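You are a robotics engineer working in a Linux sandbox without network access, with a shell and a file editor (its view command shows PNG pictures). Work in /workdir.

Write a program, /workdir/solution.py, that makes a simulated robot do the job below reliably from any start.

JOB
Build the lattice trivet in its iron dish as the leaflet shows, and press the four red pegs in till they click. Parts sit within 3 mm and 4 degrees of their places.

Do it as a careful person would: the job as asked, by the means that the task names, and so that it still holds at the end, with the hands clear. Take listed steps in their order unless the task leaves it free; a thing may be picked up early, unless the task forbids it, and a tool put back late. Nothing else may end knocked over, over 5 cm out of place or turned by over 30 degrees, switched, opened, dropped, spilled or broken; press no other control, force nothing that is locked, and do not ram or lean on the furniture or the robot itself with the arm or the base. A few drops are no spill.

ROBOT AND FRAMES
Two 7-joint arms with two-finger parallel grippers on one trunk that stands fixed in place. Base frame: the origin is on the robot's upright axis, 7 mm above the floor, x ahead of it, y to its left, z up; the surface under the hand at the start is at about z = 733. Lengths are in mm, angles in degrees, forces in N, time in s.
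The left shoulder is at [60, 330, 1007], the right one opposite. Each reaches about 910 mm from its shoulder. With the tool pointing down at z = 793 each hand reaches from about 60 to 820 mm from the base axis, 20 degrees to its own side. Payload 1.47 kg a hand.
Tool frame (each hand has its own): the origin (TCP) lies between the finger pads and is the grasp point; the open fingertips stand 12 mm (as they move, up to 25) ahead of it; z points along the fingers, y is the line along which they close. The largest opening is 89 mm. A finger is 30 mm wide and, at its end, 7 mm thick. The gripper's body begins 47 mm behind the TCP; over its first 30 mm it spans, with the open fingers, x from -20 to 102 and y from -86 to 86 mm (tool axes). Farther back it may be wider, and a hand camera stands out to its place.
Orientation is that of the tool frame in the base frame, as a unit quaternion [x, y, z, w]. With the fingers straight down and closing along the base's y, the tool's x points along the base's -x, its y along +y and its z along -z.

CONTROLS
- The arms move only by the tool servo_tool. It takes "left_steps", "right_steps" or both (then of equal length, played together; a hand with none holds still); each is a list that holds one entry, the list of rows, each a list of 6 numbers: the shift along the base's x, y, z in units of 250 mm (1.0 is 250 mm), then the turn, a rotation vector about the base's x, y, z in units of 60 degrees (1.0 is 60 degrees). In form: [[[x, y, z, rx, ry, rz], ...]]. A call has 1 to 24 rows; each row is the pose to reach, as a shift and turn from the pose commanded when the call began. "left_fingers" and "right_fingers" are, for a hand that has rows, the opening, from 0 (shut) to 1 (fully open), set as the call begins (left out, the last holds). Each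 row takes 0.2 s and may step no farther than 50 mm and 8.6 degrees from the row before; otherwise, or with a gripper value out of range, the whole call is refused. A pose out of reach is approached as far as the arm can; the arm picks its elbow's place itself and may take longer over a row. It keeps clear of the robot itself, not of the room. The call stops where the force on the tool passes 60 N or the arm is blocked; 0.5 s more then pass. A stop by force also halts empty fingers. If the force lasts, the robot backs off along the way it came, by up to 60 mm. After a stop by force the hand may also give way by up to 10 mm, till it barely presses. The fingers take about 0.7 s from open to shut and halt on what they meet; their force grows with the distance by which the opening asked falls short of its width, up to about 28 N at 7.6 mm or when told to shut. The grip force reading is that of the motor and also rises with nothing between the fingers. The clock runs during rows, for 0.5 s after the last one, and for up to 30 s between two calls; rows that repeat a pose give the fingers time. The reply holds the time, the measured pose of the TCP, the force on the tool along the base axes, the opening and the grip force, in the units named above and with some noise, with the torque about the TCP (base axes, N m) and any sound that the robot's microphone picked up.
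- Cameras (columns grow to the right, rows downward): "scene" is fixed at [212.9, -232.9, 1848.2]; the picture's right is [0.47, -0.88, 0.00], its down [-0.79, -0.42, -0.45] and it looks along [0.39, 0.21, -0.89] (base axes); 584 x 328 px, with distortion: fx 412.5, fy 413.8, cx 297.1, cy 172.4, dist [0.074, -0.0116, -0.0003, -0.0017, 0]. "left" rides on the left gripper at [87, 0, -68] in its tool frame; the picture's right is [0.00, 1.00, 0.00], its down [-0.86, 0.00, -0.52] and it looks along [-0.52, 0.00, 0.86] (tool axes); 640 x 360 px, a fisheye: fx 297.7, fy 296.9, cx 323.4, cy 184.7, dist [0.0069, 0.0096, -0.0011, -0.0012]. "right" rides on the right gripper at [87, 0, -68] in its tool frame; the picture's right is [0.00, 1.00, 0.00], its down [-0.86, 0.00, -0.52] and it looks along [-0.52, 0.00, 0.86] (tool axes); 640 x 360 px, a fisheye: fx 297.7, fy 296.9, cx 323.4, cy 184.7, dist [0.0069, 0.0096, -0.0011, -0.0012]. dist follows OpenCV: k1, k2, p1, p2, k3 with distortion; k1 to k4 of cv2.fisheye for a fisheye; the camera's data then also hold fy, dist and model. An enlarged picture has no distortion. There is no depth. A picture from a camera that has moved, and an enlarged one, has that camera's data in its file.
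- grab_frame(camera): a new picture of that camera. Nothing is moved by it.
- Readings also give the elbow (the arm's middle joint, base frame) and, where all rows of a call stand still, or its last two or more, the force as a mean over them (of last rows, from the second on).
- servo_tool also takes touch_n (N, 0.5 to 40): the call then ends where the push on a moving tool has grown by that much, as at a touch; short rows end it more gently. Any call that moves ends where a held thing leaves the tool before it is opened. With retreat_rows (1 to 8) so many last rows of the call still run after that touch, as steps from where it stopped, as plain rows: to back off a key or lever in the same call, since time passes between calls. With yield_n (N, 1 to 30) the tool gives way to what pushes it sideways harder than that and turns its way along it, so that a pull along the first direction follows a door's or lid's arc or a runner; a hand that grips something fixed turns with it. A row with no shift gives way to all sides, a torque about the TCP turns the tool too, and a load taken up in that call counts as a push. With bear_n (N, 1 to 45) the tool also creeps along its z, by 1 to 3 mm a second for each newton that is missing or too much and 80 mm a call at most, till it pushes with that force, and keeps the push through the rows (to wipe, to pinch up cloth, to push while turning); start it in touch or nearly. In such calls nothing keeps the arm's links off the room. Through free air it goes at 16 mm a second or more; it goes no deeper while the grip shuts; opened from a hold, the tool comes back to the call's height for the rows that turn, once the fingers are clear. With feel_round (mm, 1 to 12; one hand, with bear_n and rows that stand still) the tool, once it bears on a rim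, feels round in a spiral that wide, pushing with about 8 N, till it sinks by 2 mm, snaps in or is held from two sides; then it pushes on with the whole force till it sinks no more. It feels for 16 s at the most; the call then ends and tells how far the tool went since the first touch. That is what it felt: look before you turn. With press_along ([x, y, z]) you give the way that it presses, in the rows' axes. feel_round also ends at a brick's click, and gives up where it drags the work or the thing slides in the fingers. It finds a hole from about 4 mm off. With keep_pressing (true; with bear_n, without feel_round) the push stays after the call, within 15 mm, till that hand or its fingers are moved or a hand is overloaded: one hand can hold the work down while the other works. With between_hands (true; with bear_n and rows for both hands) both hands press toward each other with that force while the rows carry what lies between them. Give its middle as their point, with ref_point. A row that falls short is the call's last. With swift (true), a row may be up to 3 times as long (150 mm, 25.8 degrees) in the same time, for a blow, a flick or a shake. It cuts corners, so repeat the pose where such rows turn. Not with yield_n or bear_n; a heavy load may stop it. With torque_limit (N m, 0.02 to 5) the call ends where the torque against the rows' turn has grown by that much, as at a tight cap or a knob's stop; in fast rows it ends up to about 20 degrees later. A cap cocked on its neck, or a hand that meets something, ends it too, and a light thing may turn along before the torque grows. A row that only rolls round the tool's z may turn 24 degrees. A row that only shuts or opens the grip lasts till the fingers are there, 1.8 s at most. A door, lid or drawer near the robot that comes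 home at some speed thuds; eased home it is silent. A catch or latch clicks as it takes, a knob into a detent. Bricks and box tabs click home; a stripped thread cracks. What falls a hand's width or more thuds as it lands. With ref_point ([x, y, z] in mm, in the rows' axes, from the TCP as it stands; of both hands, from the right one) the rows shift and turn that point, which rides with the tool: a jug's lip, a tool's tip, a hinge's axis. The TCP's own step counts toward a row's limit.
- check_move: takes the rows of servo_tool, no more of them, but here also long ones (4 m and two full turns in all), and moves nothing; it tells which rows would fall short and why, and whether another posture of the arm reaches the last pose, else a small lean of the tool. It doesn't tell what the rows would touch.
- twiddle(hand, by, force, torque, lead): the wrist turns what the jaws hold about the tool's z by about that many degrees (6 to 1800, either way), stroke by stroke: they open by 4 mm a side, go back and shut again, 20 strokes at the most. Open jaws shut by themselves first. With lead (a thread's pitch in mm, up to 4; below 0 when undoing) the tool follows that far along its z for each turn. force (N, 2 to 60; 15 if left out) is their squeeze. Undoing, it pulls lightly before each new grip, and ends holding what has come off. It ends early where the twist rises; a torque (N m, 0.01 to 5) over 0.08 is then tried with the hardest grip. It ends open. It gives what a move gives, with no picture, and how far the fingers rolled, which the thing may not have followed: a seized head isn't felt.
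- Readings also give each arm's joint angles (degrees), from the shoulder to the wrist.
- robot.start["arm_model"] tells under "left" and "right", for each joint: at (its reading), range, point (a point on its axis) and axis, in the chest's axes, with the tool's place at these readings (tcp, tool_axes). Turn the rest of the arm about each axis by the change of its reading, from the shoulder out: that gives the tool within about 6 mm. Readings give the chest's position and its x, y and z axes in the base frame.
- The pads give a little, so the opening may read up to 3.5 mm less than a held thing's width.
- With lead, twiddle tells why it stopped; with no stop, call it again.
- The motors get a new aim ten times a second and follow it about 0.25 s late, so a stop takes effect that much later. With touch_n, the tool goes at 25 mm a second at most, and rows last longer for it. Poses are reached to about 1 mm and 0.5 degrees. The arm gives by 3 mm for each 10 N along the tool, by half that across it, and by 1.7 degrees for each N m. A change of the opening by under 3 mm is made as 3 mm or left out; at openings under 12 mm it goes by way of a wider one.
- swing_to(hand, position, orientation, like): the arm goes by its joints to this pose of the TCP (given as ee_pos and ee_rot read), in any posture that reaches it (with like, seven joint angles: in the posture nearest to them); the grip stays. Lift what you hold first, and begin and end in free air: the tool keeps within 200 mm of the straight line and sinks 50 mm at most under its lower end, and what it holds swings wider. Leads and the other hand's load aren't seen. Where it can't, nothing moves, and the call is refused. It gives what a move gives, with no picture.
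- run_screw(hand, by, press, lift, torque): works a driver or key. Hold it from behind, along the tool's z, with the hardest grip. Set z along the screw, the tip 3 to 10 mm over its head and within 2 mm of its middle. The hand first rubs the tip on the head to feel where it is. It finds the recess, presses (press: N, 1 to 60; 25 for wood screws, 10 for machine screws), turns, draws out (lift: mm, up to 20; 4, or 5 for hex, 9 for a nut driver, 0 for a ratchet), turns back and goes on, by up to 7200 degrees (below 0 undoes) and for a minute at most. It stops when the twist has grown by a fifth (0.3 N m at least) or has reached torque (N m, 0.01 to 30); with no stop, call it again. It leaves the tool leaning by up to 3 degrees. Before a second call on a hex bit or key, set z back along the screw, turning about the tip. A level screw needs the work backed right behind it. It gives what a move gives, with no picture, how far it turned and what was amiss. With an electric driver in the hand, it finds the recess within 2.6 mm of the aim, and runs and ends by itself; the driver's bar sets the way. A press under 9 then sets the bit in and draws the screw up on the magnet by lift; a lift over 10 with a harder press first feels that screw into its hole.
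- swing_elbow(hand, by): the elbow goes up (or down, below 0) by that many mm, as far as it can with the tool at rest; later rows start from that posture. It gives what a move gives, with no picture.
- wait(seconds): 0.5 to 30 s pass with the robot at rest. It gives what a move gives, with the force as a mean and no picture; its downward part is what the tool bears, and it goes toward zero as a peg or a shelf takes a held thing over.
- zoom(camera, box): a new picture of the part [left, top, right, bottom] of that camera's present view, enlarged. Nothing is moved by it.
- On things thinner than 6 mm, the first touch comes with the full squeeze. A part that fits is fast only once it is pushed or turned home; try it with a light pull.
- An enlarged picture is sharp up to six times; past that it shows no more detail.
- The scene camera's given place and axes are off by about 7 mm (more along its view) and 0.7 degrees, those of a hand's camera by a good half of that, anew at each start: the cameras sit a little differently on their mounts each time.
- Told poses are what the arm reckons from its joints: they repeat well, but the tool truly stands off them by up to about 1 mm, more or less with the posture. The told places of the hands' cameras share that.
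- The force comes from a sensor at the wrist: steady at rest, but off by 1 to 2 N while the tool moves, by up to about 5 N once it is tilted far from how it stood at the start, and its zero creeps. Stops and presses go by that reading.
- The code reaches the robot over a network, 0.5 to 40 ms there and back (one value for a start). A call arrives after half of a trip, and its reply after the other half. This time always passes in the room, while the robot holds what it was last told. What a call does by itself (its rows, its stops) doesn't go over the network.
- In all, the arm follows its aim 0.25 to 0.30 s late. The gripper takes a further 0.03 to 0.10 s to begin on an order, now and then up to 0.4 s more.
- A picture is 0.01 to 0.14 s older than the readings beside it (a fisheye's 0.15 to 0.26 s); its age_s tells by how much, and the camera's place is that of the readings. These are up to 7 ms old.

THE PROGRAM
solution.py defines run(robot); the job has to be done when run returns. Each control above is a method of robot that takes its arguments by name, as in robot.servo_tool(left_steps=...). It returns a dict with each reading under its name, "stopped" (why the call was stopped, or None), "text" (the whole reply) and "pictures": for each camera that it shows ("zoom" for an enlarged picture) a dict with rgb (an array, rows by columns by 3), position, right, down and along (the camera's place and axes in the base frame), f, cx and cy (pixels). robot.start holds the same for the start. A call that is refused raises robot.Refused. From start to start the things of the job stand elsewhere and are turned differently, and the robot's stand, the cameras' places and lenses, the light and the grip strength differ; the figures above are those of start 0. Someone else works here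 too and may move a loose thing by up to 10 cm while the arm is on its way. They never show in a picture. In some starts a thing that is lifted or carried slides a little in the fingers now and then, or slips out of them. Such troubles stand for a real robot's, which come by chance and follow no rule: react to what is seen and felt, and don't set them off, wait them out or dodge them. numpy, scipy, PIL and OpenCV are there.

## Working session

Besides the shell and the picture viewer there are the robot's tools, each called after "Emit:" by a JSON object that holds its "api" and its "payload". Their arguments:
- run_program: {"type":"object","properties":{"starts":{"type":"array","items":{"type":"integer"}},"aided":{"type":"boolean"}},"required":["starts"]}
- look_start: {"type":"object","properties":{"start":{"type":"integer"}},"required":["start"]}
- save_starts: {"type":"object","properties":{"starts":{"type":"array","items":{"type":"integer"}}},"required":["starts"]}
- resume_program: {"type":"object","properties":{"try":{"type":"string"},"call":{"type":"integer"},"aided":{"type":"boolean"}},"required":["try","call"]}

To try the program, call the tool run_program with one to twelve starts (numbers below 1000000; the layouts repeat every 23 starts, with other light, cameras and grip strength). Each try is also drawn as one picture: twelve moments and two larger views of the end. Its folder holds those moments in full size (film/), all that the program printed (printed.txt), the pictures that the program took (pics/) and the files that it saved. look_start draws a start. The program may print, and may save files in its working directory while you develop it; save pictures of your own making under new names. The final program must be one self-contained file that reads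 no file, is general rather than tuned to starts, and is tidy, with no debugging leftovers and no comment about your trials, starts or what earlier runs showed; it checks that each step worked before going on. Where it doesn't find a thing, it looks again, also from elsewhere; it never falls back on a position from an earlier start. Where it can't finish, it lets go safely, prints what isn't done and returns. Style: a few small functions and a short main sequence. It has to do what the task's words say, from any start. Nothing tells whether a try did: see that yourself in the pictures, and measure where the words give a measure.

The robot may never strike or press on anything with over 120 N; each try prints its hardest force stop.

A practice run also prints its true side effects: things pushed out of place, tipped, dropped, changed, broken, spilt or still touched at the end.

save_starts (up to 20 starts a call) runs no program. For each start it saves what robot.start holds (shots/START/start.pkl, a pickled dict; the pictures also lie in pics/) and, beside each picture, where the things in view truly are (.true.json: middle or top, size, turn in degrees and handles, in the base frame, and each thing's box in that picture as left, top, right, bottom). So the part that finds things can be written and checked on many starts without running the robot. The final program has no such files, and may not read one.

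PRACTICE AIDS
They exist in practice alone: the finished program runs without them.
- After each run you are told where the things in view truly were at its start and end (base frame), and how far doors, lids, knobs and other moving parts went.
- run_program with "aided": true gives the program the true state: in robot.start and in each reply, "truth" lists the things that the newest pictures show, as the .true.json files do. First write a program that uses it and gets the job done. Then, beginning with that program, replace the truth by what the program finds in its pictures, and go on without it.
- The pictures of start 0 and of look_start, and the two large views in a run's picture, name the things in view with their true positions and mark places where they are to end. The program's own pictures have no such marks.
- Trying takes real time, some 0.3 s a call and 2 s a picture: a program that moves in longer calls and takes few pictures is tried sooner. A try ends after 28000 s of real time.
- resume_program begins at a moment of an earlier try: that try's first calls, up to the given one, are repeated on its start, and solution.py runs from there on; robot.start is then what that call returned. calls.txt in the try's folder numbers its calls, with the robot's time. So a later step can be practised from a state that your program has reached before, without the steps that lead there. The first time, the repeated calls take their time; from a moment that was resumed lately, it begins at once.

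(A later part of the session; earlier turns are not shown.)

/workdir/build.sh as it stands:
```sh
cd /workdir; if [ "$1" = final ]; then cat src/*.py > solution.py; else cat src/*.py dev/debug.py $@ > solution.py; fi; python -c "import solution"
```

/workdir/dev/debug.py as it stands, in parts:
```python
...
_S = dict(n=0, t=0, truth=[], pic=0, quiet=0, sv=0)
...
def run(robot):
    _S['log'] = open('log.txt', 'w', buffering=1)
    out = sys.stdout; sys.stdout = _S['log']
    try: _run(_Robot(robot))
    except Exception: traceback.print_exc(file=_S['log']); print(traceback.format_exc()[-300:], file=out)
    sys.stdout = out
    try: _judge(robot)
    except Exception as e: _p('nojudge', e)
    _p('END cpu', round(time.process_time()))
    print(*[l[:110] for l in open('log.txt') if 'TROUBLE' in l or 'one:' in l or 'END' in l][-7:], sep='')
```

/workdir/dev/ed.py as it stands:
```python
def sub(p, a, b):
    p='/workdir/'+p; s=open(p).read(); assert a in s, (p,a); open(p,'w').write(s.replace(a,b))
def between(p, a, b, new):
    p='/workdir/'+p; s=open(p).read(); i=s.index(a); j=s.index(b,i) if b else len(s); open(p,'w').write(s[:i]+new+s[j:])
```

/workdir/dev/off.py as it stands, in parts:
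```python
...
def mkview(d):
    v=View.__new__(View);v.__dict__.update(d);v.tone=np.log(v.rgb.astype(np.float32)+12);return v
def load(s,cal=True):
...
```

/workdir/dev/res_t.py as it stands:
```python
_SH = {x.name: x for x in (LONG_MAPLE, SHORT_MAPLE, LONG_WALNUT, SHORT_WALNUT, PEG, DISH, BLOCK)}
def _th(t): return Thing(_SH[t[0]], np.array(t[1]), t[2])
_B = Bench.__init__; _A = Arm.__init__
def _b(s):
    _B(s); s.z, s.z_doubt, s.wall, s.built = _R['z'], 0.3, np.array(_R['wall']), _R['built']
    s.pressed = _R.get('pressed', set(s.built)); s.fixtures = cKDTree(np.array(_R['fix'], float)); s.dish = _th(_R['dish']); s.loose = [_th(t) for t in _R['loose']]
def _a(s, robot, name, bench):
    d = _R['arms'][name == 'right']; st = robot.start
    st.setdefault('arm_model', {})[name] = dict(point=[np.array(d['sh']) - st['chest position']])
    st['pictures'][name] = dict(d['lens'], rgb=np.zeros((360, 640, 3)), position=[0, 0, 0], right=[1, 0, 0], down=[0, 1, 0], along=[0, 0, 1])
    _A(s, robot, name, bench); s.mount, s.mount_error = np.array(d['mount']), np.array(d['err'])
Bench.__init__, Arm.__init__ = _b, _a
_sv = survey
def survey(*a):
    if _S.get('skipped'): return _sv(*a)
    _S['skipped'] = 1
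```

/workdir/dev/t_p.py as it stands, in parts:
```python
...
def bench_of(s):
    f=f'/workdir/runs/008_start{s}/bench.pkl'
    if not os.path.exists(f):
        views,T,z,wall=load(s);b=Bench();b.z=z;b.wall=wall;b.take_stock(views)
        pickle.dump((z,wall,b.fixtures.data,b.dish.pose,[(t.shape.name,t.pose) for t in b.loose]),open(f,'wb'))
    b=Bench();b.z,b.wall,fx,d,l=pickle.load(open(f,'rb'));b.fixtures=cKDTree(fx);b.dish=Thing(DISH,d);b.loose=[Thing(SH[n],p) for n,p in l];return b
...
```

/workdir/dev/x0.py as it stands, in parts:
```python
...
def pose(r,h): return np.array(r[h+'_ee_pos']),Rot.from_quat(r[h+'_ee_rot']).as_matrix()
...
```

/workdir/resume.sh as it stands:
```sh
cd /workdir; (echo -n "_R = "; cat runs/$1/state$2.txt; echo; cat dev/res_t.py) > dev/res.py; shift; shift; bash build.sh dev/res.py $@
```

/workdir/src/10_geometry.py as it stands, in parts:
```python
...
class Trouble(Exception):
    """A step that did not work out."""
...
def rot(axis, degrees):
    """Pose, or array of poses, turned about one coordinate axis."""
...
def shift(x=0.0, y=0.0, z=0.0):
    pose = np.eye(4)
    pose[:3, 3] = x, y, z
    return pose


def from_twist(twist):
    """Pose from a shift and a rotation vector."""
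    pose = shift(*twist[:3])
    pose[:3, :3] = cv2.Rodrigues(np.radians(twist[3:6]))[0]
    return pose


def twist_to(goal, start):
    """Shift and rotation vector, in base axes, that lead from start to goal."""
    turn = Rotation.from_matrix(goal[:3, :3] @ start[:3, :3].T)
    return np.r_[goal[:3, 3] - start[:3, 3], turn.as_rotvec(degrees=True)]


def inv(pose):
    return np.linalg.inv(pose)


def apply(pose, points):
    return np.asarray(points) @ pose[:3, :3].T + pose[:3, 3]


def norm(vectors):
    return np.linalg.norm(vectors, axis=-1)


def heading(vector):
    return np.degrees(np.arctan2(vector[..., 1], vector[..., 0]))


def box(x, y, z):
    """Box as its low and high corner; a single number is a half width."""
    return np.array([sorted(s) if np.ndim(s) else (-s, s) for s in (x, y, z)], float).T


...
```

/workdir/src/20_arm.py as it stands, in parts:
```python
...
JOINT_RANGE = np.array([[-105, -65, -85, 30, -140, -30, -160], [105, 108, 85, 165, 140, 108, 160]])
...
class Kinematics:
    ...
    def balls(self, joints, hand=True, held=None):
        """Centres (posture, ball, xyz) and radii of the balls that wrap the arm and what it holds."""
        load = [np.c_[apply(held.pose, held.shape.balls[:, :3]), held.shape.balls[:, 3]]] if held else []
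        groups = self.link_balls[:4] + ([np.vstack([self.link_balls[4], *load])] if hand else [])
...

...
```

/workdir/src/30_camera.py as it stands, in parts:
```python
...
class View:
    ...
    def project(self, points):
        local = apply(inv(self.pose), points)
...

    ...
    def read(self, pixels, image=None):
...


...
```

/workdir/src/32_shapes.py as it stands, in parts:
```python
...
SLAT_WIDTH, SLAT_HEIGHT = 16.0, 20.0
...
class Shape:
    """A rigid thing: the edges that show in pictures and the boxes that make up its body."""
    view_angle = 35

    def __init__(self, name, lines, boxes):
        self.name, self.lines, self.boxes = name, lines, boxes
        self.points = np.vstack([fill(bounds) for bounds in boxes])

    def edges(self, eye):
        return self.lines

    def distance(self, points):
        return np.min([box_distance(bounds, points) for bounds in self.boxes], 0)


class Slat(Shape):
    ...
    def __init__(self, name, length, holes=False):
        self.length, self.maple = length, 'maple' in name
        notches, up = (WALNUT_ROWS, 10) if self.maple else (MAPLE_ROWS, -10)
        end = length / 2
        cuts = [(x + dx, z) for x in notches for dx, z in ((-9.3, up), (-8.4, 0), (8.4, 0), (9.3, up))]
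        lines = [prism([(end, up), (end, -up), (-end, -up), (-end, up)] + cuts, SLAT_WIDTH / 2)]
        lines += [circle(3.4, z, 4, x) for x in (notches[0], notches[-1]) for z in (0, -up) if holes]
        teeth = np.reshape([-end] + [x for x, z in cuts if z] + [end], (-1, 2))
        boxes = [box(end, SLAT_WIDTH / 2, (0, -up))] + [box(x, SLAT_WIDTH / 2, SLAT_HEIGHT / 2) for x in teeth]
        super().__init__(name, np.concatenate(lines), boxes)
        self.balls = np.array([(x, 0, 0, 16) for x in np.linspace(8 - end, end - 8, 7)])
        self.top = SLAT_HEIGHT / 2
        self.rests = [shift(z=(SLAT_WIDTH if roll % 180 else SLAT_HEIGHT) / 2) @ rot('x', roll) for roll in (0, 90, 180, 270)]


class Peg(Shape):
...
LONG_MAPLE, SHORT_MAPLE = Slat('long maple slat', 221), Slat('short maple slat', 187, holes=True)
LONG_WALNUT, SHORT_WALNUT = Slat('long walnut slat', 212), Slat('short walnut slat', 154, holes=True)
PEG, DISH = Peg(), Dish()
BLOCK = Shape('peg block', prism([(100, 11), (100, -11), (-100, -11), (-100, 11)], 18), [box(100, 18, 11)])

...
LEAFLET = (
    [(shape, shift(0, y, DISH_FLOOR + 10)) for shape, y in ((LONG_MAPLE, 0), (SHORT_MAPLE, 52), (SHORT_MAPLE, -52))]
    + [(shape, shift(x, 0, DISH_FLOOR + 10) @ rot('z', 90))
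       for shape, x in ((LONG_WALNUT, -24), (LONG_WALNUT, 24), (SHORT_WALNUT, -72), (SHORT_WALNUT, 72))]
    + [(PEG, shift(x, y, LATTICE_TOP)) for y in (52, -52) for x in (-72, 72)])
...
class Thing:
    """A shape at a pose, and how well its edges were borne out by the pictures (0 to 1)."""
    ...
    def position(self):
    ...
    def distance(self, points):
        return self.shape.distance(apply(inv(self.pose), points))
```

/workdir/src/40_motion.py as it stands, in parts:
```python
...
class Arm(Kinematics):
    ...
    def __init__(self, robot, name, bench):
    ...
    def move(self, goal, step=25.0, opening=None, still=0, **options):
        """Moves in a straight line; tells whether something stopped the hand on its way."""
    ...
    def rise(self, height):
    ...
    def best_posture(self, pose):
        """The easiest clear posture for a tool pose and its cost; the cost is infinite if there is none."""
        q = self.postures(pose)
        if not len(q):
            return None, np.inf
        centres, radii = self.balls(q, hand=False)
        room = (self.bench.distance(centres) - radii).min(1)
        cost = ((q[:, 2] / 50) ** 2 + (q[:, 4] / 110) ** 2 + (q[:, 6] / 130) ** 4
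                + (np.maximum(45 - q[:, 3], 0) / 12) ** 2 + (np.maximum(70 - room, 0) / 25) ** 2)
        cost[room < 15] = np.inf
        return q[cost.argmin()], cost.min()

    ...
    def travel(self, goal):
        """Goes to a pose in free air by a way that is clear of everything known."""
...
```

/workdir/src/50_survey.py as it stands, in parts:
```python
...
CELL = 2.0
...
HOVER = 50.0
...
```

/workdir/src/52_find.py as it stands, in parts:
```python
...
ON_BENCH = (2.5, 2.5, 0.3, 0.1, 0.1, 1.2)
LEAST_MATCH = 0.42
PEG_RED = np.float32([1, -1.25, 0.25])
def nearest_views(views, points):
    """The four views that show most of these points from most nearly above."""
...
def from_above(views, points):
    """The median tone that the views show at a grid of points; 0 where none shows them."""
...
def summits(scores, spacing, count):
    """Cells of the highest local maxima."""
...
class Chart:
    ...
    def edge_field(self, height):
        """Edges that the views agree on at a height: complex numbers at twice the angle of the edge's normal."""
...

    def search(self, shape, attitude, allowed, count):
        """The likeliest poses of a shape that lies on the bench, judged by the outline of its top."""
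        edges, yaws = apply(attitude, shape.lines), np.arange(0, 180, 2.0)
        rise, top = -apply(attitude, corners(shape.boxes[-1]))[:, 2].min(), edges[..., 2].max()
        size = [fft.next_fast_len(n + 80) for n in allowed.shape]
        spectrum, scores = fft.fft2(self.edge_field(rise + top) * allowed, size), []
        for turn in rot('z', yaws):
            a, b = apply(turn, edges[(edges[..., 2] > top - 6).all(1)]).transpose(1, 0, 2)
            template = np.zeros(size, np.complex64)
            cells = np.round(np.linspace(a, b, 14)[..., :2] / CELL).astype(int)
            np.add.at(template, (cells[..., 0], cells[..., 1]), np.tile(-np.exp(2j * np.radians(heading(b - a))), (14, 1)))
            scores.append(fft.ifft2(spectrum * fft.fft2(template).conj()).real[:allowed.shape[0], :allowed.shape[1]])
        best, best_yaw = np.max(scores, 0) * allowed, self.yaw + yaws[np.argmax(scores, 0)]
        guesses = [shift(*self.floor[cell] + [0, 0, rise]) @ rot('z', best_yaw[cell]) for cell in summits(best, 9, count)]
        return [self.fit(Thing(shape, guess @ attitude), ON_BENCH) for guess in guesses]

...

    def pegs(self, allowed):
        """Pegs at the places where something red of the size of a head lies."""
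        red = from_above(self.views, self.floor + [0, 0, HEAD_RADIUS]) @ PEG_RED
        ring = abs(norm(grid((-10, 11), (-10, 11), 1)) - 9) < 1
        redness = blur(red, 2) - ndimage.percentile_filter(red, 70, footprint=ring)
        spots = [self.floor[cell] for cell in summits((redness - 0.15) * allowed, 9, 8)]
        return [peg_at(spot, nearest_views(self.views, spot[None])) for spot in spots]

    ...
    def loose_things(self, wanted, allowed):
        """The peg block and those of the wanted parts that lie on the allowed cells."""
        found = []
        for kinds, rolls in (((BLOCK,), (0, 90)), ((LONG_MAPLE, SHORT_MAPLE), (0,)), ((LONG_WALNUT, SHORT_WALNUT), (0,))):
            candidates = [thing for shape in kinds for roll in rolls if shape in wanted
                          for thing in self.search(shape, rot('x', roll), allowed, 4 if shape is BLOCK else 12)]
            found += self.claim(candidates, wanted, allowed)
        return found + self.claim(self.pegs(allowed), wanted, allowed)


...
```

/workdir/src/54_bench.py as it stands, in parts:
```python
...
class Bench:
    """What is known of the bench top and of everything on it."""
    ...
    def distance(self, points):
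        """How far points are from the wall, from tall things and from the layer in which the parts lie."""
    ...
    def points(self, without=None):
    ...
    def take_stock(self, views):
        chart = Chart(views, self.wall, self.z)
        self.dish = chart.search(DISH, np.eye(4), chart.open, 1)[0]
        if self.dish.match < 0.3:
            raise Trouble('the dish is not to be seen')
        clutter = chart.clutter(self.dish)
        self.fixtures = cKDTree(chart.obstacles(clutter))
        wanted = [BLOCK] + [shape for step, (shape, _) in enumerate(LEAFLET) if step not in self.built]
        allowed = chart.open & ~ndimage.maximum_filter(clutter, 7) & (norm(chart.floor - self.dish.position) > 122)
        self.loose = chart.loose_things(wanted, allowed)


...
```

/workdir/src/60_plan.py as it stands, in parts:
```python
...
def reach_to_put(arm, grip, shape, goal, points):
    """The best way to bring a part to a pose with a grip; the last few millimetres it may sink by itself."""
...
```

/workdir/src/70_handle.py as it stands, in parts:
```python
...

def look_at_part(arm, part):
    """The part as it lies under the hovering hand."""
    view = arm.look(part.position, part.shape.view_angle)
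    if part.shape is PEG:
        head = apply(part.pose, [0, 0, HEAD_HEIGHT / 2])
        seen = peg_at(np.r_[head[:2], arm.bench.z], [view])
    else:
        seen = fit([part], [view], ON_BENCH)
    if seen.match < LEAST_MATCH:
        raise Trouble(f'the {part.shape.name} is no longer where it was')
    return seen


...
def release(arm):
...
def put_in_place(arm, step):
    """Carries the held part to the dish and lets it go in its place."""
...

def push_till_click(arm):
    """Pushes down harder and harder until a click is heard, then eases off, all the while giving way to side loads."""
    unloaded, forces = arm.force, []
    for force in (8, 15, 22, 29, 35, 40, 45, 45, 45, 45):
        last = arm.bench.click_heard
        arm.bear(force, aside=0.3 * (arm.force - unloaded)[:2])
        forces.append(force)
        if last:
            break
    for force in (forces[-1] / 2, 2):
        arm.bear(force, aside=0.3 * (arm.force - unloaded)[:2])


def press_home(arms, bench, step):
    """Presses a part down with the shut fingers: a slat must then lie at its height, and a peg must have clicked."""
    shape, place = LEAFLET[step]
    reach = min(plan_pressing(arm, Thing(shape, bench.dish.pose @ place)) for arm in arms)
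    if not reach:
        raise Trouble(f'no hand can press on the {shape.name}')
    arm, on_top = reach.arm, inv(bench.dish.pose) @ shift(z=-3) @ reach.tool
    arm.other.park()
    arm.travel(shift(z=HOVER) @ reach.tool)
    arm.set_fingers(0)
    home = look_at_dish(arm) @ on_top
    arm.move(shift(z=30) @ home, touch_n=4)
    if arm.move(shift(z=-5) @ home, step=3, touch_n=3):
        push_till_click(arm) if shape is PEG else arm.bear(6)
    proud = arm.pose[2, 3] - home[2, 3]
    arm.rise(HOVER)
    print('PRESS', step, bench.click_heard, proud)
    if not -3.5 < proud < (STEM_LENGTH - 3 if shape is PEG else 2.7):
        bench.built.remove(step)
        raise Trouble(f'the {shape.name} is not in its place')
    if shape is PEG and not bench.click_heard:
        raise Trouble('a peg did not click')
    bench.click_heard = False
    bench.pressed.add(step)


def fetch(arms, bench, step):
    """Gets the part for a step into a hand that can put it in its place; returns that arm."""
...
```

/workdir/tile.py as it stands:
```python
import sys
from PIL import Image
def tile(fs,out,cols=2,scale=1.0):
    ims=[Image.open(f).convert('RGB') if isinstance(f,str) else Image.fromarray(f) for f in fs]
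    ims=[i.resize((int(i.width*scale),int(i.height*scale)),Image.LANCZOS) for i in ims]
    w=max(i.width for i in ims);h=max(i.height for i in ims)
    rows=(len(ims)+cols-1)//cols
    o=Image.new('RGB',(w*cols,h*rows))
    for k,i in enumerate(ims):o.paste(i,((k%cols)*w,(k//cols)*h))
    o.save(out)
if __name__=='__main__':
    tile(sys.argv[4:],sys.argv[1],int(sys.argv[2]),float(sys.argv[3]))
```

```bash
cd /workdir && python - <<'E'
exec(open('dev/ed.py').read())
p='src/40_motion.py'
sub(p,'''        cost = ((q[:, 2] / 50) ** 2 + (q[:, 4] / 110) ** 2 + (q[:, 6] / 130) ** 4
''','''        slack = abs(q[:, None] - JOINT_RANGE).min((1, 2))
        cost = ((q[:, 2] / 50) ** 2 + (q[:, 4] / 110) ** 2 + (q[:, 6] / 130) ** 4 + (np.maximum(8 - slack, 0) / 5) ** 2
''')
p='src/70_handle.py'
between(p,"def push_till_click(","def press_home(",'''def push_till_click(arm):
    """Pushes down harder and harder until a click is heard, then eases off, all the while giving way to side loads."""
    def bear(newtons):
        arm.bear(newtons, aside=0.3 * (arm.force - unloaded)[:2])

    unloaded = arm.force
    for force in PRESS_FORCES:
        bear(force)
        if arm.bench.click_heard:
            break
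    else:
        arm.move(shift(z=-12) @ arm.aim, step=1.5, touch_n=10)
    for newtons in (force, force / 2, 2):
        bear(newtons)


''')
sub(p,"def look_at_part(","PRESS_FORCES = (12, 20, 27, 33, 38, 42, 45, 45, 45)\n\n\ndef look_at_part(")

p='src/32_shapes.py'
sub(p,'''    def __init__(self, name, lines, boxes):
        self.name, self.lines, self.boxes = name, lines, boxes
''','''    def __init__(self, name, lines, boxes, rests=(np.eye(4),)):
        self.name, self.lines, self.boxes, self.rests = name, lines, boxes, rests
''')
sub(p,'"""A rigid thing: the edges that show in pictures and the boxes that make up its body."""','"""A rigid thing: the edges that show in pictures, the boxes that make up its body, and the ways it can lie."""')
sub(p,'''        super().__init__(name, np.concatenate(lines), boxes)
''','''        rests = [shift(z=(SLAT_WIDTH if roll % 180 else SLAT_HEIGHT) / 2) @ rot('x', roll) for roll in (0, 90, 180, 270)]
        super().__init__(name, np.concatenate(lines), boxes, rests)
''')
sub(p,'''        self.rests = [shift(z=(SLAT_WIDTH if roll % 180 else SLAT_HEIGHT) / 2) @ rot('x', roll) for roll in (0, 90, 180, 270)]
''','')
sub(p,"(-100, 11)], 18), [box(100, 18, 11)])","(-100, 11)], 18), [box(100, 18, 11)],\n              [shift(z=11), shift(z=18) @ rot('x', 90)])")
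sub(p,'''        return self.shape.distance(apply(inv(self.pose), points))
''','''        return self.shape.distance(apply(inv(self.pose), points))

    def cuts_into(self, others):
        return any((other.distance(self.points()) < -2).mean() > 0.03 for other in others)
''')

p='src/52_find.py'
between(p,"    def search(","    def pegs(",'''    def search(self, shape, rest, allowed, count):
        """The likeliest places of a shape that lies in a given way, judged by the outline of its top."""
        edges, yaws = apply(rest, shape.lines), np.arange(0, 180, 2.0)
        top = edges[..., 2].max()
        size = [fft.next_fast_len(n + 80) for n in allowed.shape]
        spectrum, scores = fft.fft2(self.edge_field(top) * allowed, size), []
        for turn in rot('z', yaws):
            a, b = apply(turn, edges[(edges[..., 2] > top - 6).all(1)]).transpose(1, 0, 2)
            template = np.zeros(size, np.complex64)
            cells = np.round(np.linspace(a, b, 14)[..., :2] / CELL).astype(int)
            np.add.at(template, (cells[..., 0], cells[..., 1]), np.tile(-np.exp(2j * np.radians(heading(b - a))), (14, 1)))
            scores.append(fft.ifft2(spectrum * fft.fft2(template).conj()).real[:allowed.shape[0], :allowed.shape[1]])
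        best, best_yaw = np.max(scores, 0) * allowed, self.yaw + yaws[np.argmax(scores, 0)]
        return [Thing(shape, shift(*self.floor[cell]) @ rot('z', best_yaw[cell]) @ rest) for cell in summits(best, 9, count)]

    def fit(self, thing, doubt=ON_BENCH, blockers=()):
        axes = rot('z', heading(thing.pose[:3, 0]))
        return fit([thing], nearest_views(self.views, thing.points()), doubt, axes, blockers)

    def fallen_slat(self, shape, known):
        """The best fit for a slat that lies on any of its faces, on the bench or across the known things."""
        guesses = [guess for rest, lift in itertools.product(shape.rests, (0, 12, 25))
                   for guess in self.search(shape, shift(z=lift) @ rest, self.open, 25) if not guess.cuts_into(known)]
        fits = [self.fit(guess, ANYHOW, known) for guess in guesses]
        fits = sorted((thing for thing in fits if not thing.cuts_into(known)), key=lambda thing: -thing.match)
        return fits

''')
between(p,"        for kinds, rolls in","            found += self.claim",'''        for kinds, ways, count in (((BLOCK,), 2, 4), ((LONG_MAPLE, SHORT_MAPLE), 1, 12), ((LONG_WALNUT, SHORT_WALNUT), 1, 12)):
            candidates = [self.fit(guess) for shape in kinds if shape in wanted for rest in shape.rests[:ways]
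                          for guess in self.search(shape, rest, allowed, count)]
''')
sub(p,"LEAST_MATCH = 0.42","ANYHOW = (2.5, 2.5, 4, 5, 4, 1.2)\nLEAST_MATCH = 0.42")
sub('src/54_bench.py',"chart.search(DISH, np.eye(4), chart.open, 1)[0]","chart.fit(chart.search(DISH, np.eye(4), chart.open, 1)[0])")
E
cat > dev/drop.py <<'E'
_put = put_in_place
_rng = None
_dropped = set()
def _drop(arm, step):
    global _rng
    _rng = _rng or np.random.default_rng(int(time.time() * 1000) % 100000)
    bench, (shape, place) = arm.bench, LEAFLET[step]
    reach = reach_to_put(arm, arm.grip, shape, bench.dish.pose @ place, bench.points())
    for _ in range(20):
        k = _rng.uniform(0, 0.45 if shape is not PEG else 0.15)
        g = shift(z=HOVER + 10) @ reach.tool
        tw = k * twist_to(shift(z=20) @ arm.aim, g) + _rng.normal(size=6) * [4, 4, 0, 0, 0, 8]
        g = shift(*g[:3, 3]) @ from_twist(tw) @ shift(*-g[:3, 3]) @ g
        try: arm.travel(g); break
        except Trouble: pass
    release(arm); arm.rise(30); _dropped.add(step)
E
cat > dev/drop_pegs.py <<'E'
def build(arms, bench):
    if _dropped: raise SystemError('stop')
    for step in range(7, 11): _drop(fetch(arms, bench, step), step)
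    raise Trouble('forced')
E
cat > dev/drop_slats.py <<'E'
def build(arms, bench):
    if len(_dropped) >= 2: raise SystemError('stop')
    if not _dropped:
        _S['k'] = k = int(bench.dish.position[0] * 10) % 5 + 1
        for step in range(k): put_in_place(fetch(arms, bench, step), step)
    k = _S['k'] + len(_dropped)
    _drop(fetch(arms, bench, k), k)
    raise Trouble('forced')
E
bash resume.sh 014_start4 210 dev/drop.py dev/drop_pegs.py
```

```text
(no output)
```

Emit:
{"api": "resume_program", "payload": {"try": "014_start4", "call": 210, "aided": true}}

```text
start 4: the program ran to its end; ended at 370 s after 1 calls; force stops 0; side effects: none; picture: runs/020_start4/film.png
truly, at the start (base frame, mm): short maple slat middle [564.0, 199.0, 758.0], turned -81.0 degrees; long maple slat middle [656.0, 176.0, 758.0], turned -95.0 degrees; short maple slat middle [609.0, 173.0, 758.0], turned -87.0 degrees; short walnut slat middle [626.0, -383.0, 758.0], turned -94.0 degrees; long walnut slat middle [411.0, -340.0, 758.0], turned 33.0 degrees; long walnut slat middle [738.0, -431.0, 758.0], turned -87.0 degrees; short walnut slat middle [861.0, -361.0, 758.0], turned 137.0 degrees; red peg middle [781.0, 257.0, 762.0], turned 56.0 degrees; red peg middle [494.0, 122.0, 762.0], turned 136.0 degrees; red peg middle [816.0, 160.0, 762.0], turned 80.0 degrees; red peg middle [331.0, 134.0, 762.0], turned -178.0 degrees; thumb nut middle [537.0, 625.0, 754.0], turned -87.0 degrees; thumb nut middle [539.0, 569.0, 754.0], turned -87.0 degrees; ring burr middle [605.0, 613.0, 762.0], turned -87.0 degrees; burr spindle middle [609.0, 531.0, 813.0], turned -87.0 degrees; thumb nut middle [542.0, 513.0, 754.0], turned -87.0 degrees
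truly, at the end (base frame, mm): short maple slat middle [632.0, -116.0, 765.0], turned -87.0 degrees; long maple slat middle [684.0, -114.0, 765.0], turned 93.0 degrees; short maple slat middle [736.0, -112.0, 765.0], turned -87.0 degrees; short walnut slat middle [688.0, -186.0, 765.0], turned 2.0 degrees; long walnut slat middle [685.0, -138.0, 765.0], turned 2.0 degrees; long walnut slat middle [683.0, -90.0, 765.0], turned -178.0 degrees; short walnut slat middle [681.0, -43.0, 765.0], turned -178.0 degrees; red peg middle [781.0, 257.0, 762.0], turned 56.0 degrees; red peg middle [494.0, 122.0, 762.0], turned 136.0 degrees; red peg middle [816.0, 160.0, 762.0], turned 80.0 degrees; red peg middle [331.0, 134.0, 762.0], turned -178.0 degrees; thumb nut middle [542.0, 513.0, 754.0], turned -87.0 degrees; thumb nut middle [544.0, 457.0, 754.0], turned -87.0 degrees; thumb nut middle [539.0, 569.0, 754.0], turned -87.0 degrees; setting wheel middle [549.0, 400.0, 753.0], turned -87.0 degrees; burr spindle middle [609.0, 531.0, 813.0], turned -87.0 degrees
2, in run
    try: _run(_Robot(robot))
         ~~~~^^^^^^^^^^^^^^^
  File "solution.py", line 1404, in run
    survey(arms, bench, offset=(0, 30, -30)[len(setbacks) % 3])
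    ~~~~~~^^^^^^^^^^^^^^^^^^^^^^^^^^^^^^^^^^^^^^^^^^^^^^^^^^^^^
TypeError: survey() got an unexpected keyword argument 'offset'

[0 t0] END cpu 0
```

Emit:
{"api": "resume_program", "payload": {"try": "014_start4", "call": 210, "aided": true}}

```text
start 4: the program ran to its end; ended at 370 s after 1 calls; force stops 0; side effects: none; picture: runs/021_start4/film.png
truly, at the start (base frame, mm): short maple slat middle [564.0, 199.0, 758.0], turned -81.0 degrees; long maple slat middle [656.0, 176.0, 758.0], turned -95.0 degrees; short maple slat middle [609.0, 173.0, 758.0], turned -87.0 degrees; short walnut slat middle [626.0, -383.0, 758.0], turned -94.0 degrees; long walnut slat middle [411.0, -340.0, 758.0], turned 33.0 degrees; long walnut slat middle [738.0, -431.0, 758.0], turned -87.0 degrees; short walnut slat middle [861.0, -361.0, 758.0], turned 137.0 degrees; red peg middle [781.0, 257.0, 762.0], turned 56.0 degrees; red peg middle [494.0, 122.0, 762.0], turned 136.0 degrees; red peg middle [816.0, 160.0, 762.0], turned 80.0 degrees; red peg middle [331.0, 134.0, 762.0], turned -178.0 degrees; thumb nut middle [537.0, 625.0, 754.0], turned -87.0 degrees; thumb nut middle [539.0, 569.0, 754.0], turned -87.0 degrees; ring burr middle [605.0, 613.0, 762.0], turned -87.0 degrees; burr spindle middle [609.0, 531.0, 813.0], turned -87.0 degrees; thumb nut middle [542.0, 513.0, 754.0], turned -87.0 degrees
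truly, at the end (base frame, mm): short maple slat middle [632.0, -116.0, 765.0], turned -87.0 degrees; long maple slat middle [684.0, -114.0, 765.0], turned 93.0 degrees; short maple slat middle [736.0, -112.0, 765.0], turned -87.0 degrees; short walnut slat middle [688.0, -186.0, 765.0], turned 2.0 degrees; long walnut slat middle [685.0, -138.0, 765.0], turned 2.0 degrees; long walnut slat middle [683.0, -90.0, 765.0], turned -178.0 degrees; short walnut slat middle [681.0, -43.0, 765.0], turned -178.0 degrees; red peg middle [781.0, 257.0, 762.0], turned 56.0 degrees; red peg middle [494.0, 122.0, 762.0], turned 136.0 degrees; red peg middle [816.0, 160.0, 762.0], turned 80.0 degrees; red peg middle [331.0, 134.0, 762.0], turned -178.0 degrees; thumb nut middle [542.0, 513.0, 754.0], turned -87.0 degrees; thumb nut middle [544.0, 457.0, 754.0], turned -87.0 degrees; thumb nut middle [539.0, 569.0, 754.0], turned -87.0 degrees; setting wheel middle [549.0, 400.0, 753.0], turned -87.0 degrees; burr spindle middle [609.0, 531.0, 813.0], turned -87.0 degrees
2, in run
    try: _run(_Robot(robot))
         ~~~~^^^^^^^^^^^^^^^
  File "solution.py", line 1404, in run
    survey(arms, bench, offset=(0, 30, -30)[len(setbacks) % 3])
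    ~~~~~~^^^^^^^^^^^^^^^^^^^^^^^^^^^^^^^^^^^^^^^^^^^^^^^^^^^^^
TypeError: survey() got an unexpected keyword argument 'offset'

[0 t0] END cpu 0
```

```bash
cd /workdir && sed -i 's/def survey(\*a):/def survey(*a, **k):/; s/return _sv(\*a)/return _sv(*a, **k)/' dev/res_t.py && echo >> dev/res_t.py && sed -i 's/traceback.format_exc()\[-300:\]/traceback.format_exc()[-100:]/' dev/debug.py && bash resume.sh 014_start4 210 dev/drop.py dev/drop_pegs.py
```

```text
(no output)
```

Emit:
{"api": "resume_program", "payload": {"try": "014_start4", "call": 210, "aided": true}}

```text
start 4: the program ran to its end; ended at 706 s after 187 calls; force stops 0; side effects: none; picture: runs/022_start4/film.png
truly, at the start (base frame, mm): short maple slat middle [564.0, 199.0, 758.0], turned -81.0 degrees; long maple slat middle [656.0, 176.0, 758.0], turned -95.0 degrees; short maple slat middle [609.0, 173.0, 758.0], turned -87.0 degrees; short walnut slat middle [626.0, -383.0, 758.0], turned -94.0 degrees; long walnut slat middle [411.0, -340.0, 758.0], turned 33.0 degrees; long walnut slat middle [738.0, -431.0, 758.0], turned -87.0 degrees; short walnut slat middle [861.0, -361.0, 758.0], turned 137.0 degrees; red peg middle [781.0, 257.0, 762.0], turned 56.0 degrees; red peg middle [494.0, 122.0, 762.0], turned 136.0 degrees; red peg middle [816.0, 160.0, 762.0], turned 80.0 degrees; red peg middle [331.0, 134.0, 762.0], turned -178.0 degrees; thumb nut middle [537.0, 625.0, 754.0], turned -87.0 degrees; thumb nut middle [539.0, 569.0, 754.0], turned -87.0 degrees; ring burr middle [605.0, 613.0, 762.0], turned -87.0 degrees; burr spindle middle [609.0, 531.0, 813.0], turned -87.0 degrees; thumb nut middle [542.0, 513.0, 754.0], turned -87.0 degrees
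truly, at the end (base frame, mm): short maple slat middle [632.0, -116.0, 765.0], turned -87.0 degrees; long maple slat middle [684.0, -114.0, 765.0], turned 93.0 degrees; short maple slat middle [736.0, -112.0, 765.0], turned -87.0 degrees; short walnut slat middle [687.0, -186.0, 765.0], turned 2.0 degrees; long walnut slat middle [685.0, -138.0, 765.0], turned 2.0 degrees; long walnut slat middle [683.0, -90.0, 765.0], turned -178.0 degrees; short walnut slat middle [681.0, -43.0, 765.0], turned -178.0 degrees; red peg middle [620.0, -51.0, 784.0], turned -87.0 degrees; red peg middle [766.0, -41.0, 776.0], turned -45.0 degrees; red peg middle [629.0, -130.0, 789.0], turned 97.0 degrees; bean hopper middle [726.0, 408.0, 779.0], turned -87.0 degrees; mill crank middle [614.0, 420.0, 764.0], turned -87.0 degrees; burr spindle middle [609.0, 531.0, 813.0], turned -87.0 degrees; leaflet middle [923.0, 567.0, 880.0], turned -87.0 degrees; iron top plate middle [729.0, 569.0, 760.0], turned -87.0 degrees; setting wheel middle [549.0, 400.0, 753.0], turned -87.0 degrees
if _dropped: raise SystemError('stop')
                 ^^^^^^^^^^^^^^^^^^^^^^^^^
SystemError: stop

[57 t485] TROUBLE the left arm has no clear way to [612. -28. 872.]
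[120 t601] TROUBLE forced
[186 t683] END cpu 92
```

```bash
cd /workdir && cat >> dev/off.py <<'E'
def load2(f):
    d=pickle.load(open(f,'rb'));T=[]
    for t in d['truth'][::-1][:400]:
        if not any(o['name']==t['name'] and norm(np.subtract(o['centre'],t['centre']))<3 for o in T): T.append(t)
    b=Bench();b.z,b.wall,b.built=d['z'],d['wall'],d['built']
    return [mkview(v) for v in d['views']],T,b
def crop(v,p,r=130,im=None,out=380):
    c=v.project(np.asarray(p,float));k=v.focal/norm(v.pose[:3,3]-p)*r;im=v.rgb if im is None else im;s=im.shape[0]/640
    M=np.array([[1,0,-(c[0]-k)*s],[0,1,-(c[1]-k)*s]])*out/(2*k*s);return cv2.warpAffine(im,M,(out,out),flags=cv2.INTER_CUBIC)
E
cat > /tmp/d.py <<'E'
exec(open('/workdir/dev/off.py').read())
views,T,b=load2(glob.glob('runs/022_start4/survey*.pkl')[0])
print([t for t in T if 'red peg' in t['name']][:4])
p=np.array([684,-114,765.]);tile([crop(v,p) for v in nearest_views(views,p[None])[:3]],'/tmp/t.jpg',3)
E
python /tmp/d.py
```

```text
[{'name': 'red peg', 'centre': [629.0, -130.0, 789.0], 'size': [18.0, 18.0, 30.0], 'yaw': 97.0, 'tilt': 180, 'foot_top_z': [775.0, 804.0]}, {'name': 'red peg', 'centre': [766.0, -41.0, 776.0], 'size': [18.0, 18.0, 30.0], 'yaw': -45.0, 'tilt': 166, 'foot_top_z': [759.0, 792.0]}, {'name': 'red peg', 'centre': [620.0, -51.0, 784.0], 'size': [18.0, 18.0, 30.0], 'yaw': -87.0, 'tilt': 92, 'foot_top_z': [774.0, 794.0]}, {'name': 'red peg', 'centre': [714.0, -161.0, 762.0], 'size': [18.0, 18.0, 30.0], 'yaw': -150.0, 'tilt': 70, 'foot_top_z': [747.0, 777.0]}]
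```

View /tmp/t.jpg

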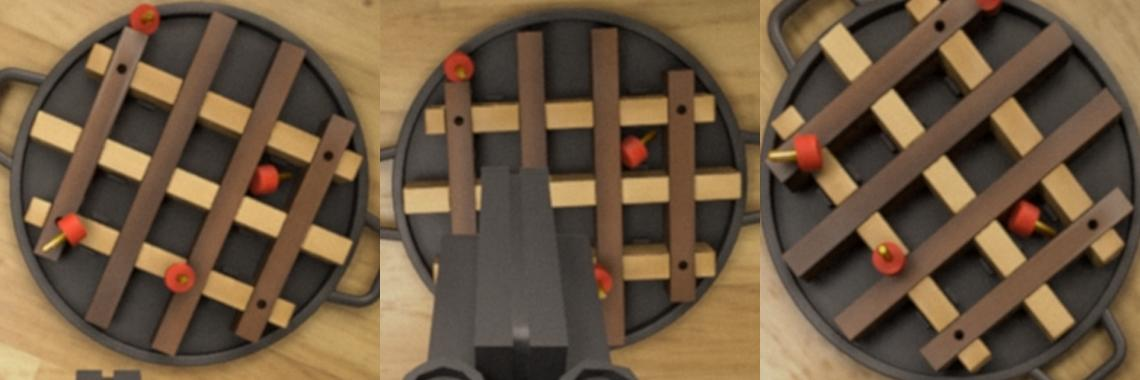

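```bash
cd /workdir && bash build.sh dev/drop.py dev/drop_slats.py; cat > /tmp/d.py <<'E'
exec(open('/workdir/dev/t_p.py').read())
for s in range(12):
    views,T,z,wall=load(s);b=bench_of(s);o=[]
    for t in b.loose:
        if 'slat' in t.shape.name:
            p=apply(t.pose,t.shape.balls[:,:3]);V=nearest_views(views,t.points())
            c=np.median(from_above(V,p[None].astype(np.float32)),(0,1));o.append(f'{t.shape.name.split()[1][0]}{c[1]:.2f}/{c[0]-c[1]:.2f}')
    print(s,*o)
E
OMP_NUM_THREADS=1 python /tmp/d.py
```

```text
0 m5.00/0.26 m5.01/0.23 m5.00/0.20 w4.29/0.37 w4.05/0.35 w4.26/0.38 w3.89/0.41
1 m5.30/0.09 m5.21/0.13 m5.18/0.10 w4.41/0.17 w4.15/0.16 w4.41/0.17 w4.38/0.19
2 m5.34/0.15 m4.79/0.27 m5.05/0.26 w4.05/0.33 w4.15/0.32 w4.20/0.34 w3.81/0.29
3 m5.06/0.14 m5.05/0.20 m5.01/0.25 w4.45/0.32 w4.22/0.27 w4.40/0.24 w4.43/0.31
4 m5.12/0.20 m5.12/0.23 m5.30/0.14 w4.43/0.30 w4.23/0.27 w4.46/0.33 w4.84/0.21
5 m4.75/0.30 m4.84/0.27 m4.67/0.33 w4.20/0.34 w4.24/0.35 w4.47/0.30 w4.12/0.31
6 m4.78/0.29 m4.82/0.30 m4.86/0.27 w4.06/0.37 w4.11/0.33 w4.35/0.35 w3.97/0.34
7 m5.12/0.28 m5.17/0.26 m5.25/0.24 w4.52/0.32 w4.25/0.28 w4.40/0.29 w4.71/0.29
8 m5.02/0.26 m5.20/0.20 m5.04/0.23 w4.06/0.31 w4.43/0.31 w4.49/0.25 w4.69/0.35
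9 m4.80/0.25 m4.95/0.20 m4.94/0.23 w4.29/0.30 w4.21/0.31 w4.33/0.32 w4.24/0.35
10 m4.95/0.33 m4.92/0.34 m5.13/0.28 w3.99/0.38 w4.46/0.38 w4.24/0.37 w3.93/0.38
11 m5.11/0.22 m5.04/0.24 m5.11/0.25 w4.29/0.32 w4.37/0.34 w4.35/0.34 w4.47/0.32
```

Emit:
{"api": "run_program", "payload": {"starts": [26,27,28,30,31], "aided": true}}

```text
start 26: the program ran to its end; ended at 452 s after 250 calls; force stops 0; side effects: none; picture: runs/023_start26/film.png
truly, at the start (base frame, mm): short maple slat middle [417.0, 64.0, 746.0], turned 18.0 degrees; long maple slat middle [620.0, 158.0, 746.0], turned -95.0 degrees; short maple slat middle [443.0, -105.0, 746.0], turned 127.0 degrees; short walnut slat middle [702.0, -420.0, 746.0], turned 97.0 degrees; long walnut slat middle [416.0, -454.0, 746.0], turned -107.0 degrees; long walnut slat middle [591.0, -459.0, 746.0], turned -93.0 degrees; short walnut slat middle [533.0, -409.0, 746.0], turned -89.0 degrees; red peg middle [677.0, 54.0, 751.0], turned 72.0 degrees; red peg middle [492.0, 178.0, 751.0], turned -143.0 degrees; red peg middle [528.0, 90.0, 751.0], turned -169.0 degrees; red peg middle [775.0, 29.0, 751.0], turned 20.0 degrees; peg block middle [737.0, 127.0, 747.0], turned -94.0 degrees; trivet dish middle [654.0, -158.0, 745.0], turned -94.0 degrees; setting wheel middle [582.0, 370.0, 741.0], turned -94.0 degrees
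truly, at the end (base frame, mm): short maple slat middle [562.0, -104.0, 760.0], turned 59.0 degrees; long maple slat middle [655.0, -157.0, 753.0], turned -94.0 degrees; short maple slat middle [601.0, -136.0, 776.0], turned -149.0 degrees; short walnut slat middle [702.0, -420.0, 746.0], turned 97.0 degrees; long walnut slat middle [416.0, -454.0, 746.0], turned -107.0 degrees; long walnut slat middle [591.0, -459.0, 746.0], turned -93.0 degrees; short walnut slat middle [533.0, -409.0, 746.0], turned -89.0 degrees; red peg middle [677.0, 54.0, 751.0], turned 72.0 degrees; red peg middle [492.0, 178.0, 751.0], turned -143.0 degrees; red peg middle [528.0, 90.0, 751.0], turned -169.0 degrees; red peg middle [775.0, 29.0, 751.0], turned 20.0 degrees; bean hopper middle [759.0, 356.0, 767.0], turned -94.0 degrees; burr spindle middle [658.0, 492.0, 802.0], turned -94.0 degrees; mill crank middle [649.0, 381.0, 753.0], turned -94.0 degrees; thumb nut middle [584.0, 427.0, 743.0], turned -94.0 degrees; setting wheel middle [582.0, 370.0, 741.0], turned -94.0 degrees
2: raise SystemError('stop')
                           ^^^^^^^^^^^^^^^^^^^^^^^^^
SystemError: stop

[104 t205] TROUBLE forced
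[183 t338] TROUBLE forced
[249 t422] END cpu 135

start 27: the program ran to its end; ended at 532 s after 301 calls; force stops 0; side effects: none; picture: runs/023_start27/film.png
truly, at the start (base frame, mm): short maple slat middle [564.0, 199.0, 758.0], turned -81.0 degrees; long maple slat middle [656.0, 176.0, 758.0], turned -95.0 degrees; short maple slat middle [609.0, 173.0, 758.0], turned -87.0 degrees; short walnut slat middle [626.0, -383.0, 758.0], turned -94.0 degrees; long walnut slat middle [411.0, -340.0, 758.0], turned 33.0 degrees; long walnut slat middle [738.0, -431.0, 758.0], turned -87.0 degrees; short walnut slat middle [861.0, -361.0, 758.0], turned 137.0 degrees; red peg middle [781.0, 257.0, 762.0], turned 56.0 degrees; red peg middle [494.0, 122.0, 762.0], turned 136.0 degrees; red peg middle [816.0, 160.0, 762.0], turned 80.0 degrees; red peg middle [331.0, 134.0, 762.0], turned -178.0 degrees; setting wheel middle [549.0, 400.0, 753.0], turned -87.0 degrees; mill crank middle [614.0, 420.0, 764.0], turned -87.0 degrees; thumb nut middle [544.0, 457.0, 754.0], turned -87.0 degrees; peg block middle [732.0, 178.0, 759.0], turned -87.0 degrees; thumb nut middle [542.0, 513.0, 754.0], turned -87.0 degrees
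truly, at the end (base frame, mm): short maple slat middle [633.0, -117.0, 765.0], turned -87.0 degrees; long maple slat middle [685.0, -114.0, 765.0], turned -87.0 degrees; short maple slat middle [737.0, -112.0, 765.0], turned -87.0 degrees; short walnut slat middle [685.0, -244.0, 772.0], turned -3.0 degrees; long walnut slat middle [686.0, -139.0, 765.0], turned 3.0 degrees; long walnut slat middle [695.0, -164.0, 785.0], turned -163.0 degrees; short walnut slat middle [861.0, -361.0, 758.0], turned 137.0 degrees; red peg middle [781.0, 257.0, 762.0], turned 56.0 degrees; red peg middle [494.0, 122.0, 762.0], turned 136.0 degrees; red peg middle [816.0, 160.0, 762.0], turned 80.0 degrees; red peg middle [331.0, 134.0, 762.0], turned -178.0 degrees; bean hopper middle [726.0, 408.0, 779.0], turned -87.0 degrees; mill crank middle [614.0, 420.0, 764.0], turned -87.0 degrees; burr spindle middle [609.0, 531.0, 813.0], turned -87.0 degrees; setting wheel middle [549.0, 400.0, 753.0], turned -87.0 degrees; thumb nut middle [544.0, 457.0, 754.0], turned -87.0 degrees
2: raise SystemError('stop')
                           ^^^^^^^^^^^^^^^^^^^^^^^^^
SystemError: stop

[155 t286] TROUBLE forced
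[234 t420] TROUBLE forced
[300 t502] END cpu 138

start 28: the program ran to its end; ended at 453 s after 247 calls; force stops 0; side effects: none; picture: runs/023_start28/film.png
truly, at the start (base frame, mm): short maple slat middle [359.0, 205.0, 758.0], turned 120.0 degrees; long maple slat middle [637.0, 210.0, 758.0], turned -89.0 degrees; short maple slat middle [568.0, 184.0, 758.0], turned 79.0 degrees; short walnut slat middle [690.0, -424.0, 758.0], turned -113.0 degrees; long walnut slat middle [441.0, -421.0, 758.0], turned 34.0 degrees; long walnut slat middle [645.0, -293.0, 758.0], turned 12.0 degrees; short walnut slat middle [422.0, -195.0, 758.0], turned 71.0 degrees; red peg middle [659.0, 115.0, 763.0], turned 137.0 degrees; red peg middle [455.0, 19.0, 763.0], turned -166.0 degrees; red peg middle [859.0, 173.0, 763.0], turned -152.0 degrees; red peg middle [878.0, 142.0, 763.0], turned 58.0 degrees; trivet dish middle [651.0, -80.0, 757.0], turned -89.0 degrees; leaflet middle [895.0, -140.0, 881.0], turned -91.0 degrees
truly, at the end (base frame, mm): short maple slat middle [504.0, -12.0, 756.0], turned 87.0 degrees; long maple slat middle [652.0, -80.0, 765.0], turned -89.0 degrees; short maple slat middle [703.0, -69.0, 769.0], turned 91.0 degrees; short walnut slat middle [690.0, -424.0, 758.0], turned -113.0 degrees; long walnut slat middle [441.0, -421.0, 758.0], turned 34.0 degrees; long walnut slat middle [645.0, -293.0, 758.0], turned 12.0 degrees; short walnut slat middle [422.0, -195.0, 758.0], turned 71.0 degrees; red peg middle [659.0, 115.0, 763.0], turned 137.0 degrees; red peg middle [455.0, 19.0, 763.0], turned -166.0 degrees; red peg middle [859.0, 173.0, 763.0], turned -152.0 degrees; red peg middle [878.0,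 142.0, 763.0], turned 58.0 degrees; bean hopper middle [708.0, 441.0, 779.0], turned -89.0 degrees; mill crank middle [596.0, 457.0, 765.0], turned -89.0 degrees; burr spindle middle [594.0, 568.0, 814.0], turned -89.0 degrees; peg block middle [707.0, 211.0, 766.0], turned -89.0 degrees; setting wheel middle [530.0, 438.0, 753.0], turned -89.0 degrees
2: raise SystemError('stop')
                           ^^^^^^^^^^^^^^^^^^^^^^^^^
SystemError: stop

[101 t204] TROUBLE forced
[180 t337] TROUBLE forced
[246 t423] END cpu 138

start 30: the program ran to its end; ended at 547 s after 308 calls; force stops 0; side effects: none; picture: runs/023_start30/film.png
truly, at the start (base frame, mm): short maple slat middle [461.0, 195.0, 747.0], turned -105.0 degrees; long maple slat middle [624.0, 177.0, 747.0], turned -92.0 degrees; short maple slat middle [545.0, 322.0, 747.0], turned 173.0 degrees; short walnut slat middle [434.0, -390.0, 747.0], turned 77.0 degrees; long walnut slat middle [531.0, -420.0, 747.0], turned -72.0 degrees; long walnut slat middle [715.0, -447.0, 747.0], turned 119.0 degrees; short walnut slat middle [399.0, -211.0, 747.0], turned 29.0 degrees; red peg middle [737.0, 178.0, 751.0], turned -163.0 degrees; red peg middle [530.0, 64.0, 751.0], turned -121.0 degrees; red peg middle [374.0, 1.0, 751.0], turned -11.0 degrees; red peg middle [518.0, 166.0, 751.0], turned -153.0 degrees; setting wheel middle [528.0, 410.0, 742.0], turned -92.0 degrees; trivet dish middle [625.0, -113.0, 745.0], turned -92.0 degrees; mill crank middle [594.0, 425.0, 753.0], turned -92.0 degrees; thumb nut middle [527.0, 467.0, 743.0], turned -92.0 degrees; peg block middle [693.0, 175.0, 748.0], turned -92.0 degrees
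truly, at the end (base frame, mm): short maple slat middle [677.0, -116.0, 754.0], turned -92.0 degrees; long maple slat middle [625.0, -115.0, 754.0], turned -92.0 degrees; short maple slat middle [573.0, -113.0, 754.0], turned 88.0 degrees; short walnut slat middle [434.0, -390.0, 747.0], turned 77.0 degrees; long walnut slat middle [624.0, -139.0, 754.0], turned 178.0 degrees; long walnut slat middle [698.0, -274.0, 745.0], turned 54.0 degrees; short walnut slat middle [555.0, -239.0, 756.0], turned -11.0 degrees; red peg middle [737.0, 178.0, 751.0], turned -163.0 degrees; red peg middle [530.0, 64.0, 751.0], turned -121.0 degrees; red peg middle [374.0, 1.0, 751.0], turned -11.0 degrees; red peg middle [518.0, 166.0, 751.0], turned -153.0 degrees; bean hopper middle [706.0, 405.0, 768.0], turned -92.0 degrees; mill crank middle [594.0, 425.0, 753.0], turned -92.0 degrees; burr spindle middle [597.0, 536.0, 802.0], turned -92.0 degrees; setting wheel middle [528.0, 410.0, 742.0], turned -92.0 degrees; thumb nut middle [527.0, 467.0, 743.0], turned -92.0 degrees
2: raise SystemError('stop')
                           ^^^^^^^^^^^^^^^^^^^^^^^^^
SystemError: stop

[162 t299] TROUBLE forced
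[241 t431] TROUBLE forced
[307 t517] END cpu 147

start 31: the program ran to its end; ended at 631 s after 357 calls; force stops 0; side effects: none; picture: runs/023_start31/film.png
truly, at the start (base frame, mm): short maple slat middle [452.0, 255.0, 742.0], turned -49.0 degrees; long maple slat middle [636.0, 267.0, 742.0], turned -91.0 degrees; short maple slat middle [584.0, 247.0, 742.0], turned -80.0 degrees; short walnut slat middle [649.0, -374.0, 742.0], turned -85.0 degrees; long walnut slat middle [571.0, -309.0, 742.0], turned -94.0 degrees; long walnut slat middle [812.0, -321.0, 742.0], turned 33.0 degrees; short walnut slat middle [451.0, -263.0, 742.0], turned -54.0 degrees; red peg middle [740.0, 190.0, 747.0], turned -106.0 degrees; red peg middle [758.0, 388.0, 747.0], turned 82.0 degrees; red peg middle [507.0, -99.0, 747.0], turned 40.0 degrees; red peg middle [808.0, 364.0, 747.0], turned -93.0 degrees; setting wheel middle [504.0, 490.0, 737.0], turned -85.0 degrees; trivet dish middle [659.0, -18.0, 741.0], turned -85.0 degrees
truly, at the end (base frame, mm): short maple slat middle [452.0, 255.0, 742.0], turned -49.0 degrees; long maple slat middle [636.0, 267.0, 742.0], turned -91.0 degrees; short maple slat middle [584.0, 247.0, 742.0], turned -80.0 degrees; short walnut slat middle [649.0, -374.0, 742.0], turned -85.0 degrees; long walnut slat middle [571.0, -309.0, 742.0], turned -94.0 degrees; long walnut slat middle [812.0, -321.0, 742.0], turned 33.0 degrees; short walnut slat middle [451.0, -263.0, 742.0], turned -54.0 degrees; red peg middle [740.0, 190.0, 747.0], turned -106.0 degrees; red peg middle [758.0, 388.0, 747.0], turned 82.0 degrees; red peg middle [507.0, -99.0, 747.0], turned 40.0 degrees; red peg middle [808.0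, 364.0, 747.0], turned -93.0 degrees; setting wheel middle [504.0, 490.0, 737.0], turned -85.0 degrees; thumb nut middle [497.0, 547.0, 738.0], turned -85.0 degrees; thumb nut middle [492.0, 603.0, 738.0], turned -85.0 degrees; mill crank middle [568.0, 513.0, 748.0], turned -85.0 degrees; burr spindle middle [559.0, 623.0, 797.0], turned -85.0 degrees
[72 t128] TROUBLE the bench is not as high as it looks
[142 t254] TROUBLE the bench is not as high as it looks
[212 t376] TROUBLE the bench is not as high as it looks
[282 t500] TROUBLE the bench is not as high as it looks
[352 t625] TROUBLE the bench is not as high as it looks
Not done: long maple slat, short maple slat, short maple slat, long walnut slat, long walnut slat, short walnu[356 t631] END cpu 183
```

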